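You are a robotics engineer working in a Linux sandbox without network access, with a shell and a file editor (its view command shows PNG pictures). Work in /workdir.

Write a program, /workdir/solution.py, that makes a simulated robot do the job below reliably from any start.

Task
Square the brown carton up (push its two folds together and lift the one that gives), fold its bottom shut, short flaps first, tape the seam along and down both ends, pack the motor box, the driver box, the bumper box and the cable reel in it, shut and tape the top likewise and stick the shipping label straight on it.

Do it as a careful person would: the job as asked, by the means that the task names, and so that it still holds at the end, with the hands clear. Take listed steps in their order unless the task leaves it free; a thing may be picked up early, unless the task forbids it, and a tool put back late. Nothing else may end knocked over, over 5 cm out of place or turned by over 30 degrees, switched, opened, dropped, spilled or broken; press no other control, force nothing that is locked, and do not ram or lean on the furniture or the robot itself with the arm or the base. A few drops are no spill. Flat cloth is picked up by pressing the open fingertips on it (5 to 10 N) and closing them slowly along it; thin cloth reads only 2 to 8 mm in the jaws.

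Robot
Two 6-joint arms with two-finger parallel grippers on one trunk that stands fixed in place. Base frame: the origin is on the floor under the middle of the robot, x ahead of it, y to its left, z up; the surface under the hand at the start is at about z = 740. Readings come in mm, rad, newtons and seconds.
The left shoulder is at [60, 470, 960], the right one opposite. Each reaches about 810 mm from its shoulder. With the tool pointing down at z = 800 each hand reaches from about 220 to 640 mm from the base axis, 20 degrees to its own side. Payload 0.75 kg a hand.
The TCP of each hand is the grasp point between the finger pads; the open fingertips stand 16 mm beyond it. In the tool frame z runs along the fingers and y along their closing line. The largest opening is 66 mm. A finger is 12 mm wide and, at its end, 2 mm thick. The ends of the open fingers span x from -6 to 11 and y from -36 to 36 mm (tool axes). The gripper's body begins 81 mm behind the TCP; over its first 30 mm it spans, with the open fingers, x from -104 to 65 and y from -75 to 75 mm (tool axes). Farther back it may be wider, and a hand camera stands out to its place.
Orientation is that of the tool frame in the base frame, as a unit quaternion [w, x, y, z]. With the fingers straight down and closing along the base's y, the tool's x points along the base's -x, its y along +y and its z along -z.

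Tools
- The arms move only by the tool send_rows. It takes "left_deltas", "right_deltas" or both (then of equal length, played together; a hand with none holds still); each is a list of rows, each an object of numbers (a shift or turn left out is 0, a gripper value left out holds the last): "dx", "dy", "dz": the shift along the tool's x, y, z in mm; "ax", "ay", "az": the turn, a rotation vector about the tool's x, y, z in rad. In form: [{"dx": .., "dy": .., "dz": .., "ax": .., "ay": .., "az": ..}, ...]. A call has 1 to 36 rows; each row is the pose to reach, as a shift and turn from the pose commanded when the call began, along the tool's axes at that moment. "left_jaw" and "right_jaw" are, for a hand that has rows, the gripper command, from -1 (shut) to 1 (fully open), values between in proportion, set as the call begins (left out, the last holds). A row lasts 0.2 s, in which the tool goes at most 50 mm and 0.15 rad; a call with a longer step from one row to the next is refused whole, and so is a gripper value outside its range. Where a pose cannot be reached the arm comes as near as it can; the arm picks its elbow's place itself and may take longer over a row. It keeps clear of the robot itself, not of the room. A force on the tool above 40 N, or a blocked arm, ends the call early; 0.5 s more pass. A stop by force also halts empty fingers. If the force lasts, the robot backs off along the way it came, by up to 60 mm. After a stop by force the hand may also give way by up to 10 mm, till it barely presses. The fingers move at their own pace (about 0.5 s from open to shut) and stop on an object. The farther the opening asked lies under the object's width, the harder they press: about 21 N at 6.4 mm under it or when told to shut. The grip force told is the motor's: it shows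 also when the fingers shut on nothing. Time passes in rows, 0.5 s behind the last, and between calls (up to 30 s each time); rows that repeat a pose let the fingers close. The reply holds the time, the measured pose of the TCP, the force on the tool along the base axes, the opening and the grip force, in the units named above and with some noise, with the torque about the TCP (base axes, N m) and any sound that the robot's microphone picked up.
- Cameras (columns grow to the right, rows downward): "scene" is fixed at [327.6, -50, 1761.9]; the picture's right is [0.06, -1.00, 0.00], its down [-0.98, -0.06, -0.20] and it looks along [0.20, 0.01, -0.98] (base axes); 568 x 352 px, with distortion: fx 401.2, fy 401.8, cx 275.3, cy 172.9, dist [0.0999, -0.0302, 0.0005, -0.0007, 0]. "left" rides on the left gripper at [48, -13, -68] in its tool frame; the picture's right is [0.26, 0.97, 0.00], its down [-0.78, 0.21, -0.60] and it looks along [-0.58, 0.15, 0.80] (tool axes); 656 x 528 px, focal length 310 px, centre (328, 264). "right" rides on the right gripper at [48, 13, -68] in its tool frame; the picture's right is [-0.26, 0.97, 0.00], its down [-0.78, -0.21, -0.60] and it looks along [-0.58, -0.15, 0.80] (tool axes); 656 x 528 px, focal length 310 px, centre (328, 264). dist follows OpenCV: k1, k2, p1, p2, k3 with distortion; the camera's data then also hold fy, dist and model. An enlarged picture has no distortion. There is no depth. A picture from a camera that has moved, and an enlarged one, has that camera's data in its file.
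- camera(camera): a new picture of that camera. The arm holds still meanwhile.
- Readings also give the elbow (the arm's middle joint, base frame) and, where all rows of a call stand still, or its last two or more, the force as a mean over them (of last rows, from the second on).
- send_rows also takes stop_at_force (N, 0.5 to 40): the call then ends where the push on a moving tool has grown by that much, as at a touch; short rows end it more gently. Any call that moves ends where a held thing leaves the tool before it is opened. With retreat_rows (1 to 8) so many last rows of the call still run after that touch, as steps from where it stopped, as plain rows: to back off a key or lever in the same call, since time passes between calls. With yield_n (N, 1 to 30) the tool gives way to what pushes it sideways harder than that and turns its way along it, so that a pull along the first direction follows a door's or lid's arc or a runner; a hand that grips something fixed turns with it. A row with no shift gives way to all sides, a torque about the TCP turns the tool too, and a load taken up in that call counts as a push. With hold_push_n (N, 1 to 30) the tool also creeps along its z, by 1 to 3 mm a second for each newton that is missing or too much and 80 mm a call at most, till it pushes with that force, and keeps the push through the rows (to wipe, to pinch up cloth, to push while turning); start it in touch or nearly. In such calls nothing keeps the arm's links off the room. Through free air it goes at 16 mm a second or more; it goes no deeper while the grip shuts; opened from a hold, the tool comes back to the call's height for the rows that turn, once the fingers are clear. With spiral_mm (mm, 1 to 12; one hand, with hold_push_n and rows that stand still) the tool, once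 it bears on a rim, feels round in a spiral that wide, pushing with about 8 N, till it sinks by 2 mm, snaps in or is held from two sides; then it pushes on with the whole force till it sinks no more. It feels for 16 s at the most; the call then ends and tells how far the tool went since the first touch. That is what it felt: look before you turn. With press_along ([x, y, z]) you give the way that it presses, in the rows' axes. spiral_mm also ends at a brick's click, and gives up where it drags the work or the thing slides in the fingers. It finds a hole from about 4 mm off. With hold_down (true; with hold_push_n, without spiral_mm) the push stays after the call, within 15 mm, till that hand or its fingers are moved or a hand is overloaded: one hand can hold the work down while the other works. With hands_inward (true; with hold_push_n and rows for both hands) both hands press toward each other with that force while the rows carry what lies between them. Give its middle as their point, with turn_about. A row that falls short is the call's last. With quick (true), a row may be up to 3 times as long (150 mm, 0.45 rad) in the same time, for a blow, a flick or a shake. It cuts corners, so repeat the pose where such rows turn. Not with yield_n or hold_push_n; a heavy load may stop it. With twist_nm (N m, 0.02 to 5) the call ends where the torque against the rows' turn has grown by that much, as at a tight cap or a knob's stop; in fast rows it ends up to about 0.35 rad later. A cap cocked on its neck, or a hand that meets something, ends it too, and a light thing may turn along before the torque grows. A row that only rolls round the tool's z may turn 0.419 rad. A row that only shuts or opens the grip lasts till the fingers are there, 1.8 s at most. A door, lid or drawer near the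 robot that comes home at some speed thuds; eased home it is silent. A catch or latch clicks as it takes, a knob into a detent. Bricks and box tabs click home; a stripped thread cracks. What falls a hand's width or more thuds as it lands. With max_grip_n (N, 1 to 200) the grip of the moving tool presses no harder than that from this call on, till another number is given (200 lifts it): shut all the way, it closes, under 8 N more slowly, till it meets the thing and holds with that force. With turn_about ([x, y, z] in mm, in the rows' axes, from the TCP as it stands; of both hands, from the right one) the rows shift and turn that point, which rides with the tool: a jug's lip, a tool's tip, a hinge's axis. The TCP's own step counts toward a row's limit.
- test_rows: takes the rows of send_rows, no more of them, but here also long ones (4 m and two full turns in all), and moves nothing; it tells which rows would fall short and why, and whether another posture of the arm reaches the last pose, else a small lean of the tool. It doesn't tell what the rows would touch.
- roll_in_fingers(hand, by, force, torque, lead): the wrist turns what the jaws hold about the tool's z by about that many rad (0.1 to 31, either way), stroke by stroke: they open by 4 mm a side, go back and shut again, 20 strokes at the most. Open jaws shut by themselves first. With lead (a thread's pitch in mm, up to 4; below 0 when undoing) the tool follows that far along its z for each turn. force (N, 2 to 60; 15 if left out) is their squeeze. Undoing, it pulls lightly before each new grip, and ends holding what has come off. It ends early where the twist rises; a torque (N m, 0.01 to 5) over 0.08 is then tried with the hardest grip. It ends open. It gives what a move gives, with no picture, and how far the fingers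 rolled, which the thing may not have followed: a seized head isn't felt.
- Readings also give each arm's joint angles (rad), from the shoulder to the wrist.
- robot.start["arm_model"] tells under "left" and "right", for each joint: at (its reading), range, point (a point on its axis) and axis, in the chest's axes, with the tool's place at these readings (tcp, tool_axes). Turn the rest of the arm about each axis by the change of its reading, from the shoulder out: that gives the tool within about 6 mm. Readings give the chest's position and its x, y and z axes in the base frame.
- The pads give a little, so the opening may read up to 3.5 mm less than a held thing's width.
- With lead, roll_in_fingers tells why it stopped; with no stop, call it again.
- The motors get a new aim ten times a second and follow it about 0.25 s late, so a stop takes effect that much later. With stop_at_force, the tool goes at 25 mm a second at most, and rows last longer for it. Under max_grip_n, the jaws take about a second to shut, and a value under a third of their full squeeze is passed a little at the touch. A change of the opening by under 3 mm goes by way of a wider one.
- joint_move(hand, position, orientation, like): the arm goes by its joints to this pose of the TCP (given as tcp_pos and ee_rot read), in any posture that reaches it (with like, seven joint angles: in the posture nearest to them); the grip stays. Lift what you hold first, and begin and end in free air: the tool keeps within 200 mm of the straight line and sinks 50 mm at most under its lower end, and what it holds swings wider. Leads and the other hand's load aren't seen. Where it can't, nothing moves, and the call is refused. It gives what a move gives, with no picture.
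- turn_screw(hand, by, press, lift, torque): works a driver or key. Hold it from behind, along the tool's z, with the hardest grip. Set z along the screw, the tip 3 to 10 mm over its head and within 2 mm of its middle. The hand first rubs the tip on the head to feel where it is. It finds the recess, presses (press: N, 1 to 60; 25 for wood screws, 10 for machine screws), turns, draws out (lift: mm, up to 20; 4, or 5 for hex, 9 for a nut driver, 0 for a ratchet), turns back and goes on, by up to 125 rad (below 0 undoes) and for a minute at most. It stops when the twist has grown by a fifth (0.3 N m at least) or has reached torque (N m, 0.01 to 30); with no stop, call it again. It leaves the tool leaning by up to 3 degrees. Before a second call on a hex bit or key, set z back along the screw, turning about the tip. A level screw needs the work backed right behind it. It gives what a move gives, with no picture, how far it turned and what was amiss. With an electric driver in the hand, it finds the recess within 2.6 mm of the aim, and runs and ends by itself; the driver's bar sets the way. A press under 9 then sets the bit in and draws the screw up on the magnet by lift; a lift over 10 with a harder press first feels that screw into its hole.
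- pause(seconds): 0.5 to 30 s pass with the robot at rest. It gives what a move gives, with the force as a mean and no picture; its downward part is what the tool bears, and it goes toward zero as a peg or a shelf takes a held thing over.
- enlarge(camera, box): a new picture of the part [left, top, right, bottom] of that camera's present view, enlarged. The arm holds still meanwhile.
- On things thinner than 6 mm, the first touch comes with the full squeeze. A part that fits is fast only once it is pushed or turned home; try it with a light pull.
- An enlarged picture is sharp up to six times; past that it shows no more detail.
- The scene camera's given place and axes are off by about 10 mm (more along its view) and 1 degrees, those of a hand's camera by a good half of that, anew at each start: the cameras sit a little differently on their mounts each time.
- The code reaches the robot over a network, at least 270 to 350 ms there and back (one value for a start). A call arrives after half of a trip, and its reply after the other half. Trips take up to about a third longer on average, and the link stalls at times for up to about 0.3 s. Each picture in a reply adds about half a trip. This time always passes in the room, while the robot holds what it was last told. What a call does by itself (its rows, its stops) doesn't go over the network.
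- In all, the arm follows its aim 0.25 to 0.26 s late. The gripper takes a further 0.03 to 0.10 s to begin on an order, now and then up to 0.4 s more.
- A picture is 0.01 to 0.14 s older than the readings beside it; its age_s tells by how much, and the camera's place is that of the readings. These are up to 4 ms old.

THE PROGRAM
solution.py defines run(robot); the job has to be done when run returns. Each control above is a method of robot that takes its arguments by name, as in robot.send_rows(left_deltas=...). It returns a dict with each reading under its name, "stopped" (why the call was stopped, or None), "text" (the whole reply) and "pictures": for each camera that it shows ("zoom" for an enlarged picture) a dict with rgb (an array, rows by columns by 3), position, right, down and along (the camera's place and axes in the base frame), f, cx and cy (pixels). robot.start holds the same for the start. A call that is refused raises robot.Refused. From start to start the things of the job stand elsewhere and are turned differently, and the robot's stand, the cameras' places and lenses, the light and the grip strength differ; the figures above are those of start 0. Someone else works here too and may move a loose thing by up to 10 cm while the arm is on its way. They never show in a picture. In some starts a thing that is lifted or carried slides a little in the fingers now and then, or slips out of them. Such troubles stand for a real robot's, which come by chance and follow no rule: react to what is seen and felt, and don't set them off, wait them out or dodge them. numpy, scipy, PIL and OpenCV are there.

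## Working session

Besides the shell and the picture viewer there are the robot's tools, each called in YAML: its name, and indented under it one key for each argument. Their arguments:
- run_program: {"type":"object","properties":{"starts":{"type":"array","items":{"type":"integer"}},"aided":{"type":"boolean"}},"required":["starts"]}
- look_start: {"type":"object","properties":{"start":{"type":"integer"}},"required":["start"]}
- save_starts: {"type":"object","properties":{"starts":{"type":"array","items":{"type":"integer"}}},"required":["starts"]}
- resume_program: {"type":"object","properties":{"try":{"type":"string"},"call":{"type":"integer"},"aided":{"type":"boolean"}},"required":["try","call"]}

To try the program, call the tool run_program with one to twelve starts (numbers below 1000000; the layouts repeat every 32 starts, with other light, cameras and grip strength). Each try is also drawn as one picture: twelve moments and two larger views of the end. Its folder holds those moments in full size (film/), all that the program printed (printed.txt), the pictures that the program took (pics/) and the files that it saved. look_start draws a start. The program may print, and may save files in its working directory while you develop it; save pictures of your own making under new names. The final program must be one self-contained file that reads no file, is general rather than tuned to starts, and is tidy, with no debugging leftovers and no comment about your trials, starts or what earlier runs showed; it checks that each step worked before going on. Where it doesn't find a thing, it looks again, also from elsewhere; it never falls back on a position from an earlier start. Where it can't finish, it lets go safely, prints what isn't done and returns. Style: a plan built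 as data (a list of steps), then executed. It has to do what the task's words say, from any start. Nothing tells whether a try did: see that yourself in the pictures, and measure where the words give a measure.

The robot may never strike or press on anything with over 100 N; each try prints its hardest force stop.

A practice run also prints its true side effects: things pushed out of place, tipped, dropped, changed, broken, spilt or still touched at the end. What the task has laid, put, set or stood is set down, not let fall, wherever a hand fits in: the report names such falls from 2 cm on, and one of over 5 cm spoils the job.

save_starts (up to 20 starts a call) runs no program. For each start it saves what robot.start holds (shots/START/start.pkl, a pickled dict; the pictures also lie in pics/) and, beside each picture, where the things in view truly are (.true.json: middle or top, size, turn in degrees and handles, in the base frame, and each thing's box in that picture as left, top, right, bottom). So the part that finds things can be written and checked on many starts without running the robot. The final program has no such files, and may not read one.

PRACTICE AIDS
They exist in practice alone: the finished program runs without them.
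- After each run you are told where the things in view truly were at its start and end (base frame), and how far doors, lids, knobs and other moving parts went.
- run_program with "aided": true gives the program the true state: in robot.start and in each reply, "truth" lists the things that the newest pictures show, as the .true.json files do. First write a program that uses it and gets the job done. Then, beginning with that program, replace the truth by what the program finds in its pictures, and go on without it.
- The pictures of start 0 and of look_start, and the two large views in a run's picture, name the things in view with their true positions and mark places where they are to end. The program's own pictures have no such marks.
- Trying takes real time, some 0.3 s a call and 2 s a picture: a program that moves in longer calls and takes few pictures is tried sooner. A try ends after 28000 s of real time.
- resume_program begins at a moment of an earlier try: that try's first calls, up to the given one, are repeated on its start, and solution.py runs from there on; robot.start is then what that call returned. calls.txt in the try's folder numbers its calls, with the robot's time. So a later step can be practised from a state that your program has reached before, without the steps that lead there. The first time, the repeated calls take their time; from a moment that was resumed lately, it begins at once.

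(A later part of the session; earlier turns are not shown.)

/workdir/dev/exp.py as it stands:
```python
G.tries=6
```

```bash
cd /workdir; wc -l src/*.py; cat tools/mk.sh; cat dev/dbg.py
```

```text
  116 src/a_core.py
  134 src/b_shapes.py
  158 src/c_arm.py
  252 src/d_sight.py
  139 src/e_rig.py
  182 src/f_bench.py
  214 src/g_poses.py
  598 src/h_steps.py
   69 src/i_plan.py
 1862 total
#!/bin/bash
# solution.py = src + dev helpers + stdin
cd /workdir; cat src/[a-y]_*.py dev/dbg.py > solution.py; tee dev/exp.py >> solution.py; python3 -c "import solution" && python3 -m pyflakes solution.py 2>/dev/null | grep -v "redefinition\|imported but" | head


# ================= development helpers
import os, pickle, time, sys, traceback
np.set_printoptions(precision=1, suppress=True, linewidth=200)
START = int(re.search(r'start(\d+)', os.getcwd()).group(1)) if 'start' in os.getcwd() else 0
class G: n = 0; truth = {}; fresh = {}; shots = []; marks = {}; bench = None; resume = {}; loud = (); stop = 99; step = ''; tries = 3; k = 0; dry = False; fails = 0
def ints(v): return str(np.round(v).astype(int).tolist()).replace(' ', '')
def fl(v): return str(np.round(np.asarray(v, float), 1).tolist()).replace(' ', '')
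def log(*a): open('log.txt', 'a').write(' '.join(map(str, a)) + '\n')
def say(*a): print(*a); log(*a)
def slim(r): return {a: b for a, b in r.items() if a not in ('pictures', 'truth', 'text', 'arm_model')}
def see(r):
    if r.get('truth'): G.fresh = {t['name']: t for t in r['truth']}; G.truth.update(G.fresh)
def wrapm(cls, name):
    old = getattr(cls, name)
    def deco(f): setattr(cls, name, lambda *a, **k: f(old, *a, **k))
    return deco
def caller():
    for f in traceback.extract_stack()[::-1]:
        if f.name not in ('caller', '_', '<lambda>', 'move', 'go', 'jaws', 'park', 'call', 'view', 'close_up', 'glances', 'find', 'recognise', 'approach'): return f'{f.name}:{f.lineno}'
@wrapm(Rig, 'call')
def _(old, s, tool, **k):
    r = old(s, tool, **k); G.n += 1; see(r)
    for c, p in (r.get('pictures') or {}).items():
        G.shots.append(dict(n=G.n, camera=k.get('camera', c), picture={a: b for a, b in p.items() if a != 'rgb'}, reading=slim(s.reading), truth=r.get('truth'), state=state(), by=caller()))
        log(f'   PIC {len(G.shots)} n={G.n}', k.get('camera'), caller())
    if re.search('short|reach|clear', r.get('text', '')): say('   TEXT', G.n, caller(), ' '.join(l for l in r['text'].splitlines() if re.search('short|reach|clear', l))[:200])
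    if r.get('stopped'): say('   STOPPED', G.n, caller(), r['stopped'][:160])
    if r.get('heard'): log('   HEARD', G.n, r['heard'])
    return r
@wrapm(Rig, 'move')
def _(old, s, **k):
    try: return old(s, **k)
    finally:
        o = f"  [{G.n} t={s.reading['time']:.0f}] {caller()}"
        for h in HANDS:
            if h in k: m = s.where(h); o += f" |{h[0]} {ints(m[:3,3])} e{fl(m[:3,3]-s.arms[h].goal[:3,3])} F{ints(s.reading[h+'_ft_force'])} w{s.width(h):.0f}"
        log(o)
SIDES = ('left', 'back', 'right', 'front')
def true_carton(T):
    n = 'brown carton '
    th = [T[n + k + ' wall']['now'] if k != 'back' else 180 - T[n + k + ' wall']['now'] for k in SIDES[:3] if n + k + ' wall' in T]
    if not th: return None, None
    th = th[0]; u = vec(-cos(th), sin(th), 0); m = vec(sin(th), cos(th), 0)
    mid = dict(left=110 * X + 2 * m, right=-110 * X - 2 * m, back=75 * u + 2 * Y, front=-75 * u - 2 * Y)
    A, B, form = [], [], vec(th, *[np.nan] * 8)
    for i, k in enumerate(SIDES):
        for e, s in (('bottom', -1), ('top', 1)):
            t = T.get(f'{n}{k} {e} flap')
            if t: A.append(mid[k] + s * Z * (44 if k in ('left', 'right') else 48)); B.append(t['pivot']); form[3 + 2 * s + i] = t['now']
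        t = T.get(f'{n}{k} wall' if k != 'front' else n[:-1])
        if t: A.append(mid[k]); B.append(t['centre'])
    A, B = np.array(A), np.array(B); R = Rotation.align_vectors(B - B.mean(0), A - A.mean(0))[0].as_matrix()
    return pose(B.mean(0) - R @ A.mean(0), R), form
def versus(thing, T=None):
    T = G.fresh if T is None else T
    o = f'{thing.name} {ints(thing.middle)}'
    if thing.shape is carton_shape:
        K, form = true_carton(T); o += f' h{heading(thing.place[:, 0]):.0f} {ints(thing.form)}'
        if K is not None: o += f' ERR {fl(thing.middle - K[:3, 3])} {gap(K, thing.place)[1]:.1f}deg z{fl(K[:3, 2])} true {ints(np.nan_to_num(form, nan=-99))}'
        return o
    t = T.get('red tape gun' if thing.shape is gun_shape else 'shipping label' if thing.shape is feeder_shape else thing.name)
    if not t: return o
    c = apply(thing.place, (-36.5, -9.5, 0)) if thing.shape is gun_shape else thing.middle
    return o + f" ERR {fl(c - t['centre'])} yaw {wrap(heading(thing.place[:, 0]) - (t.get('yaw') or 0), 90):.0f} tilt {t.get('tilt')}"
@wrapm(Bench, 'recognise')
def _(old, s, thing, view, *a, **k):
    r = old(s, thing, view, *a, **k); log(f'   SEEN {view.camera} {r:.2f}', versus(thing)); return r
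@wrapm(Bench, 'check_hold')
def _(old, s, hand):
    a = s.arms[hand]; g = a.grip; r = old(s, hand); log('   HOLD', fl(a.grip[:3, 3] - g[:3, 3]), f'{gap(a.grip, g)[1]:.1f}deg', versus(a.thing)); return r
def every(b): return {t.name: t for t in (b.carton, b.leaflet, b.feeder, b.gun, b.label, *b.goods.values())}
def state():
    b = G.bench
    if b is None: return None
    return pickle.dumps(dict(n=G.n, truth=G.truth, things={n: (t.place, t.form) for n, t in every(b).items()}, on=[t.name for t in b.things],
        bench={k: v for k, v in b.__dict__.items() if k not in ('rig', 'arms', 'carton', 'leaflet', 'feeder', 'gun', 'label', 'goods', 'things')},
        errors=b.rig.errors, tones=b.rig.table_tones, reading=slim(b.rig.reading), scene=G.scene,
        arms={h: dict({k: a.__dict__[k] for k in ('goal', 'q_goal', 'sent', 'rub', 'push', 'contact', 'adrift', 'grip', 'weight')}, thing=a.thing and a.thing.name) for h, a in b.arms.items()}))
def restore(b, d):
    T = every(b); G.n, G.truth = d['n'], d['truth']
    for n, (p, f) in d['things'].items(): T[n].place, T[n].form = p, f
    b.things = [T[n] for n in d['on']]; b.__dict__.update(d['bench']); b.rig.reading = d['reading']; b.rig.set_errors(d['errors']); b.rig.table_tones = d['tones']
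    for h, a in d['arms'].items(): b.arms[h].__dict__.update(a, thing=T.get(a['thing']))
class Stop(Exception): pass
def peek(b, tag='', thing=None):
    thing = thing or b.carton; b.close_up(thing); say('   PEEK', tag, versus(thing), [n for n in G.fresh if 'tape' in n and 'gun' not in n] or '')
_run, FULL = run, list(PLAN)
def run(robot):
    first, d = 0, None
    if START in G.resume:
        G.marks = pickle.load(open(f'/workdir/runs/{G.resume[START]}_start{START}/marks.pkl', 'rb'))
        first = min(G.marks, key=lambda k: abs(pickle.loads(G.marks[k])['reading']['time'] - robot.start['time'])); d = pickle.loads(G.marks[first]); G.first = first
        G.marks = {k: v for k, v in G.marks.items() if k <= first}
        robot.start.setdefault('pictures', {})['scene'] = dict(d['scene'], rgb=np.zeros((352, 568, 3), np.uint8))
        for k, v in d['reading'].items(): robot.start.setdefault(k, v)
    G.scene = {k: v for k, v in robot.start['pictures']['scene'].items() if k != 'rgb'}; see(robot.start)
    def staged(k, name, step):
        def f(bench, *a):
            if G.bench is None:
                G.bench = bench
                if d: restore(bench, d)
            G.marks.setdefault(k, state()); G.step, G.k = name, k
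            if k >= G.stop or G.fails >= G.tries: raise Stop()
            say(f"== {k} {name} call {G.n} t={bench.rig.reading['time']:.0f}")
            try: step(bench, *a)
            except Exception as e: G.fails += 1; log('FAILED', e); raise
        return f
    PLAN[:] = [(name, staged(k, name, step), *a) for k, (name, step, *a) in enumerate(FULL)][first:]
    try: _run(robot)
    except Stop: say('stopped at', G.k, 'call', G.n)
    except Exception: say('\n'.join(l[:170] for l in traceback.format_exc().splitlines() if l.strip()[:1] not in '^~')[-900:])
    if not G.dry: pickle.dump(G.shots, open('shots.pkl', 'wb')); pickle.dump(G.marks, open('marks.pkl', 'wb'))
    print(' ' * 3000)
def true_roller(b):
    b.rig.close_up(np.array([b.carton.middle, b.rig.where('right')[:3, 3]]), 250); T = dict(G.fresh)
    if 'red tape gun' not in T: b.rig.view('right'); T.update(G.fresh)
    K = true_carton(T)[0]; g = T['red tape gun']
    if K is not None: G.top = top_frame(K)
    c, h = (apply(inv(G.top), p)[1] for p in (g['centre'], g['handles'][0]))
    return f"true y {c + 1.5 * (c - h):.1f} (c {c:.1f}) read {fl(apply(inv(G.top) @ b.rig.where('right') @ inv(b.arms['right'].grip), ROLLER))} top {fl(G.top[:2, 3])}"
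```

```bash
cd /workdir; cat src/a_*.py src/b_*.py src/c_*.py
```

```text
import itertools
import re
from collections import Counter, namedtuple
from copy import copy
from functools import lru_cache

import cv2
import numpy as np
from scipy.spatial.transform import Rotation

# ---------------------------------------------------------------- geometry (mm; angles in degrees unless named q)

X, Y, Z = np.eye(3)
inv, norm = np.linalg.inv, np.linalg.norm


def vec(*values):
    return np.array(values, float)


def unit(v):
    return np.asarray(v, float) / norm(v)


def sin(degrees):
    return np.sin(np.radians(degrees))


def cos(degrees):
    return np.cos(np.radians(degrees))


def heading(v):
    return np.degrees(np.arctan2(v[1], v[0]))


def wrap(degrees, period=360):
    return (degrees + period / 2) % period - period / 2


def rot(axis, degrees):
    return Rotation.from_rotvec(unit(axis) * np.radians(degrees)).as_matrix()


def frame(z, x=None, y=None):
    """Rotation with this z axis, and with its x or y axis as near as can be to the one given."""
    z = unit(z)
    x = np.cross(y, z) if x is None else x - z * np.dot(x, z)
    return np.column_stack([unit(x), np.cross(z, unit(x)), z])


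def pose(position=(0, 0, 0), rotation=np.eye(3)):
    matrix = np.eye(4)
    matrix[:3, :3], matrix[:3, 3] = rotation, position
    return matrix


def flat_pose(x, y, z, yaw):
    return pose((x, y, z), rot(Z, yaw))


def small_pose(six):
    return pose(six[:3], Rotation.from_rotvec(six[3:]).as_matrix())


def apply(matrix, points):
    return np.asarray(points, float) @ matrix[:3, :3].T + matrix[:3, 3]


def raised(matrix, height):
    return pose(height * Z) @ matrix


def backed(matrix, distance):
    return matrix @ pose(-distance * Z)


def between(a, b, t):
    turn = Rotation.from_matrix(a[:3, :3].T @ b[:3, :3]).as_rotvec()
    return pose((1 - t) * a[:3, 3] + t * b[:3, 3], a[:3, :3] @ Rotation.from_rotvec(t * turn).as_matrix())


def gap(a, b):
    """Distance and angle between two poses."""
    cosine = (np.trace(a[:3, :3].T @ b[:3, :3]) - 1) / 2
    return norm(a[:3, 3] - b[:3, 3]), np.degrees(np.arccos(np.clip(cosine, -1, 1)))


def near(a, b, distance, angle):
    return np.all(np.less(gap(a, b), (distance, angle)))


def rx(q):
    c, s = np.cos(q), np.sin(q)
    return np.array([[1, 0, 0], [0, c, -s], [0, s, c]])


def ry(q):
    c, s = np.cos(q), np.sin(q)
    return np.array([[c, 0, s], [0, 1, 0], [-s, 0, c]])


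def rz(q):
    c, s = np.cos(q), np.sin(q)
    return np.array([[c, -s, 0], [s, c, 0], [0, 0, 1]])


class Trouble(Exception):
    """A step did not go as it should."""


def expect(condition, complaint):
    if not condition:
        raise Trouble(complaint)


# ---------------------------------------------------------------- the shapes of things

Solid = namedtuple('Solid', 'place half sides')  # a prism: a block with 4 sides, a drum with more
TABLE = 740.0


def block(x, y, z, place=np.eye(4)):
    low, high = np.array([x, y, z], float).T
    return Solid(place @ pose((low + high) / 2), np.abs(high - low) / 2, 4)


def drum(x, y, radius, z):
    return block((x - radius, x + radius), (y - radius, y + radius), z)._replace(sides=32)


def moved(place, solids):
    return [solid._replace(place=place @ solid.place) for solid in solids]


@lru_cache
def unit_prism(sides):
    """Corners, face normals and edges (two corners and two faces each, the upright ones last)."""
    k = np.arange(sides)
    after, angles = (k + 1) % sides, 360 * k / sides
    ring = np.column_stack([cos(angles - 180 / sides), sin(angles - 180 / sides), 0 * k]) / cos(180 / sides)
    normals = np.vstack([np.column_stack([cos(angles), sin(angles), 0 * k]), -Z, Z])
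    edges = np.hstack([[k, after, k, 0 * k + sides], [k + sides, after + sides, k, 0 * k + sides + 1],
                       [after, after + sides, k, after]])
    return np.vstack([ring - Z, ring + Z]), normals, edges


def corners(solid):
    return apply(solid.place, unit_prism(solid.sides)[0] * solid.half)


def cloud(solids, spacing=25):
    """Points that fill these solids."""
    points = []
    for solid in solids:
        lattice = np.stack(np.meshgrid(*(np.linspace(-1, 1, 2 + int(2 * half / spacing)) for half in solid.half)), -1)
        lattice = lattice.reshape(-1, 3)
        if solid.sides > 4:
            lattice[:, :2] /= np.maximum(1, norm(lattice[:, :2], axis=1, keepdims=True))
        points.append(apply(solid.place, lattice * solid.half))
    return np.vstack(points)


def within(solid, points):
    return (points - solid.place[:3, 3]) @ solid.place[:3, :3]


def clearance(points, solids):
    """The least distance from these points to these solids; below 0 where one is inside."""
    least = np.inf
    for solid in solids:
        local = within(solid, points)
        out = np.abs(local) - solid.half
        if solid.sides > 4:
            out = np.column_stack([np.hypot(local[:, 0], local[:, 1]) - solid.half[0], out[:, 2]])
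        least = min(least, np.min(norm(np.maximum(out, 0), axis=1) + np.minimum(out.max(1), 0)))
    return least


def carton_shape(walls, *flaps):
    """x runs to the short wall that lies uppermost in the flat carton, y to the long one that does, z to the top.

    walls is 0 when flat and 90 when square; the flaps (bottom, then top; each at +x, +y, -x, -y) are shut at 90.
    """
    across, outward = vec(-cos(walls), sin(walls), 0), vec(sin(walls), cos(walls), 0)
    solids = []
    for side, (middle, out) in enumerate([(110 * X, outward), (75 * across, Y), (-110 * X, -outward), (-75 * across, -Y)]):
        wall = pose(middle + 2 * out, np.column_stack([out, vec(-out[1], out[0], 0), Z]))
        length, height = (110, 48) if side % 2 else (75, 44)
        solids.append(block((-2, 2), (-length, length), (-height, height), wall))
        for end, angle in zip((-1, 1), flaps[side::4]):
            hinge = wall @ pose(end * height * Z, ry(-end * np.radians(angle)))
            solids.append(block((-2, 2), (3 - length, length - 3), (0, end * 76), hinge))
    return solids


def lying(walls):
    """The carton's place when it lies on a long wall: from the table under that wall's middle, with its top along x."""
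    return pose((0, -75 * cos(walls), 4 + 75 * sin(walls)), np.column_stack([Y, Z, X]))


ROLLER = vec(104, -60.5, 2)


def gun_shape():
    """From the middle of the roll, x runs toward the nose and z along the roll's axis."""
    return [drum(0, 0, 53.7, (-22, 26)), drum(0, 0, 36.7, (0, 26.4)), block((-188.5, -59.5), (-36.5, -16), (-13, 14)),
            drum(*ROLLER[:2], 12, (-24, 28))]


def box_shape(length, width, height):
    return [block((-length / 2, length / 2), (-width / 2, width / 2), (-height / 2, height / 2))]


def reel_shape(length, width, height):
    top = height / 2
    return [drum(0, 0, width / 2, (top - 1.5, top)), drum(0, 0, width / 2, (-top, 1.5 - top)),
            drum(0, 0, length / 2 - 5, (1.5 - top, top - 1.5))]


def label_shape():
    """x runs along the label, away from the end that stands over the feeder's edge."""
    return box_shape(114, 76, 0.2)


def feeder_shape():
    """With the label on it, and in the label's frame."""
    return label_shape() + [block((-24, 84), (-59, 59), (-75.5, -1.5))]


def leaflet_shape(length):
    """From the middle of its foot, it leans back along x."""
    return [block((0, length), (-205, 205), (-2, 0), pose(6 * Z, rot(Y, -60)))]


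class Thing:
    """Something on the table: its colours, its shape, and its place and form as last seen."""

    def __init__(self, name, colours, shape, form=(), height=0, yaws=range(-90, 90, 10)):
        self.name, self.colours, self.shape, self.form = name, colours.split(), shape, vec(*form)
        self.place, self.yaws = pose((500, 0, TABLE + height)), yaws

    @property
    def middle(self):
        return self.place[:3, 3]

    def solids(self):
        return moved(self.place, self.shape(*self.form))


# ---------------------------------------------------------------- the arms

HANDS = ('left', 'right')
UPPER_ARM, FOREARM, HAND_LENGTH = 305.9, 300.0, 199.8
ELBOW_CRANK = np.arctan2(60, 300)
WRIST_TO_TOOL = np.array([[0, 0, 1.0], [0, 1, 0], [-1, 0, 0]])
Q_MIN = vec(-3.054, -1.815, 0.035, -3.054, -1.833, -3.054)
Q_MAX = vec(3.054, 1.222, 3.107, 3.054, 2.199, 3.054)
STIFFNESS = vec(80, 250, 210, 80, 45, 11) * 1000  # N mm per rad
TIP = 16.0  # how far the fingertips stand beyond the TCP
OPEN = 66.0


def lean(azimuth, tilt):
    """A direction that is tilted from straight down toward an azimuth."""
    return vec(cos(azimuth) * sin(tilt), sin(azimuth) * sin(tilt), -cos(tilt))


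def attitude(azimuth=0, tilt=0, spin=0):
    """The fingers straight down, spun about the vertical, then tilted toward an azimuth."""
    return rot(vec(sin(azimuth), -cos(azimuth), 0), tilt) @ rot(Z, spin) @ frame(-Z, y=Y)


def tip(point, rotation, spot=(0, 0, TIP)):
    """The tool pose that has a spot of the fingers, by default their very end, at this point."""
    return pose(point, rotation) @ pose(-vec(*spot))


@lru_cache
def fingers(width):
    """Points on the edges of either finger, in the tool frame."""
    return [np.array([(3.5 + x * breadth, side * (width / 2 + y * depth), z)
                      for z, breadth, depth in ((TIP, 6, 2), (-7, 14, 12), (-30, 22, 22), (-52, 30, 32), (-70, 30, 32))
                      for x in (-1, 1) for y in (0, 1)]) for side in (1, -1)]


class Arm:
    """Kinematics of one arm, with the errors of its joints' zeros, its sag and its friction."""

    def __init__(self, name, scene_camera):
        self.name = name
        self.side = 1 if name == 'left' else -1
        self.shoulder = vec(60, 470 * self.side, 960)
        swing, radius = (120, 280) if self.side * scene_camera[1] > 480 else (30, 220)  # out of the scene camera's sight
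        self.rest = pose(self.shoulder + radius * lean(self.side * swing, 90) + 120 * Z, attitude(spin=self.side * (swing - 30)))
        self.q_error, self.base_error = np.zeros(6), np.zeros(3)
        sight = frame(vec(-0.58, 0.15 * self.side, 0.80), x=vec(0.26 * self.side, 0.97, 0))
        self.mount = self.told_mount = pose((48, -13 * self.side, -68), sight)
        self.body = [block((-20, 20), (-76, 76), (-96, -70)), block((-45, 26), (-32, 32), (-220, -96)),
                     block((36, 65), vec(-14, 14) - 13 * self.side, (-94, -68)), block((-112, -45), (-22, 22), (-140, -97))]
        self.body_points = cloud(self.body)
        self.hold(None)
        self.goal = self.q_goal = self.sent = None  # pose wanted, readings wanted, pose last commanded
        self.rub = np.zeros(6)  # the way that each joint last moved
        self.push = np.zeros(3)
        self.contact = np.zeros(3)  # where in the tool frame a push acts
        self.adrift = False  # the pose last commanded is known only roughly

    def hold(self, thing, grip=np.eye(4), weight=0):
        """Note what the hand holds, the tool's pose in that thing's frame, and how many newtons of it the hand bears."""
        self.thing, self.grip, self.weight = thing, grip, weight

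    def chain(self, q):
        """Tool pose, joint axes and points on them, as the robot reckons them from its readings."""
        s = -self.side
        waist = rz(s * q[0])
        elbow = self.shoulder + waist @ ry(q[1] + ELBOW_CRANK)[:, 2] * UPPER_ARM
        fore = waist @ ry(q[1] + q[2] - np.pi / 2)
        wrist = elbow + fore[:, 0] * FOREARM
        rolled = fore @ rx(s * q[3])
        hand = rolled @ ry(q[4]) @ rx(s * q[5])
        axes = np.array([s * Z, waist[:, 1], waist[:, 1], s * fore[:, 0], rolled[:, 1], s * hand[:, 0]])
        points = np.array([self.shoulder, self.shoulder, elbow, wrist, wrist, wrist])
        return pose(wrist + hand[:, 0] * HAND_LENGTH, hand @ WRIST_TO_TOOL), axes, points

    def true_pose(self, q):
        return pose(self.base_error) @ self.chain(q + self.q_error)[0]

    def swept(self, targets, width):
        """Points all over the hand, and what it holds, at these poses."""
        held = [cloud(moved(inv(self.grip), self.thing.shape(*self.thing.form)))] if self.thing else []
        points = np.vstack([self.body_points, *fingers(width), *((f[4:] + f[:-4]) / 2 for f in fingers(width)), *held])
        return np.vstack([apply(target, points) for target in targets])

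    def solids(self, q):
        """The hand without its fingers, the forearm and the upper arm."""
        tool, _, points = self.chain(q + self.q_error)
        links = [block((-32, 32), (-32, 32), (-20, norm(b - a) + 20), pose(a, frame(b - a, x=Z + X / 100)))
                 for a, b in (points[2:4], points[1:3])]
        return moved(pose(self.base_error), moved(tool, self.body) + links)

    def wrist(self, target):
        return target[:3, 3] - target[:3, 2] * HAND_LENGTH - self.base_error - self.shoulder

    def postures(self, target):
        """Joint readings at which the tool truly has this pose, as far as the arm reaches: wrist bent down, then up."""
        s, wrist = -self.side, self.wrist(target)
        reach = np.clip(norm(wrist), 100, UPPER_ARM + FOREARM - 2)
        waist = np.arctan2(wrist[1], wrist[0])
        q1 = (np.arctan2(np.hypot(*wrist[:2]), wrist[2]) - ELBOW_CRANK
              - np.arccos((UPPER_ARM ** 2 + reach ** 2 - FOREARM ** 2) / (2 * UPPER_ARM * reach)))
        q2 = ELBOW_CRANK + np.arccos((reach ** 2 - UPPER_ARM ** 2 - FOREARM ** 2) / (2 * UPPER_ARM * FOREARM))
        rest = (rz(waist) @ ry(q1 + q2 - np.pi / 2)).T @ target[:3, :3] @ WRIST_TO_TOOL.T
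        bend = np.arccos(np.clip(rest[0, 0], -1, 1))
        return [vec(s * waist, q1, q2, s * np.arctan2(k * rest[1, 0], -k * rest[2, 0]), k * bend,
                    s * np.arctan2(k * rest[0, 1], k * rest[0, 2])) - self.q_error for k in (1, -1)]

    def solve(self, target, near=None):
        options = self.postures(target)
        if near is None:
            return options[int(abs(options[0][3]) > 2.85)]
        return min(options, key=lambda q: np.abs(q - near).sum())

    def margin(self, target):
        """Roughly how many mm a pose is from full stretch, from a joint's end and from a straight wrist."""
        slack = UPPER_ARM + FOREARM - 12 - norm(self.wrist(target))
        q = self.postures(target)[0]
        ends = np.minimum(q - Q_MIN, Q_MAX - q) - vec(0.05, 0.03, 0.03, 0.1, 0.1, 0.05)
        return min(slack, 150 * ends.min(), 100 * (abs(q[4]) - 0.15))

    def aloft(self, target, level):
        """The pose with its wrist raised to a level, and drawn in as far as it has to be."""
        wrist = self.wrist(target)
        rise = max(0, level - self.shoulder[2] - wrist[2])
        span = np.sqrt(max(norm(wrist), 580) ** 2 - (wrist[2] + rise) ** 2)
        return pose((*wrist[:2] * min(0, span / norm(wrist[:2]) - 1), rise)) @ target

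    def sweep(self, first, last):
        """Poses, one row apart, that lead from one posture to another with all joints turning evenly."""
        count = 1 + int(np.abs(last - first).max() / 0.2)
        while True:
            poses = [self.true_pose(q) for q in np.linspace(first, last, count + 1)]
            excess = max(np.max(np.divide(gap(a, b), (40, 7))) for a, b in zip(poses, poses[1:]))
            if excess <= 1:
                return poses
            count = int(count * excess) + 1

    def looking(self, eye, target, spin=0):
        """The pose that has the hand's camera at eye, with the target in the part of its picture that is free."""
        free = self.mount[:3, 2] - 0.35 * self.mount[:3, 1]
        rotation = frame(np.subtract(target, eye), x=-vec(cos(spin), sin(spin), 0)) @ frame(free, x=X).T
        return tip(eye, rotation, self.mount[:3, 3])

    def command(self, q, push):
        """The pose to command so that the joints come to q and the tool exerts this force."""
        self.rub = np.clip(self.rub + (q - self.q_goal) / 0.004, -1, 1)
        self.q_goal = q
        tool, axes, points = self.chain(q)
        upper, fore, along, across = (axes @ np.cross(v, -Z) for v in (
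            unit(points[2] - points[1]), unit(points[3] - points[2]), tool[:3, 2], tool[:3, 0]))
        sag = (vec(0, 17, 0, 0, 0, 0) * upper + vec(0, 12.3, 9.9, 0, 0, 0) * fore
               + vec(0, 3, 3.6, 10.5, 6.8, 0) * along + vec(0, -1.3, 1.5, -1.6, -2.5, 0) * across) / 1000
        sag -= self.weight * np.cross(axes, (tool @ inv(self.grip))[:3, 3] - points)[:, 2] / STIFFNESS
        effort = np.cross(axes, apply(tool, self.contact) - points) @ push / STIFFNESS - sag
        friction = vec(4.6, 3.6, 6.3, 5, 3.8, 7.4) / 1000 + vec(0, 0.48, 0.45, 0, 0, 0) * np.abs(effort)
        return self.chain(q + effort + friction * self.rub)[0]
```

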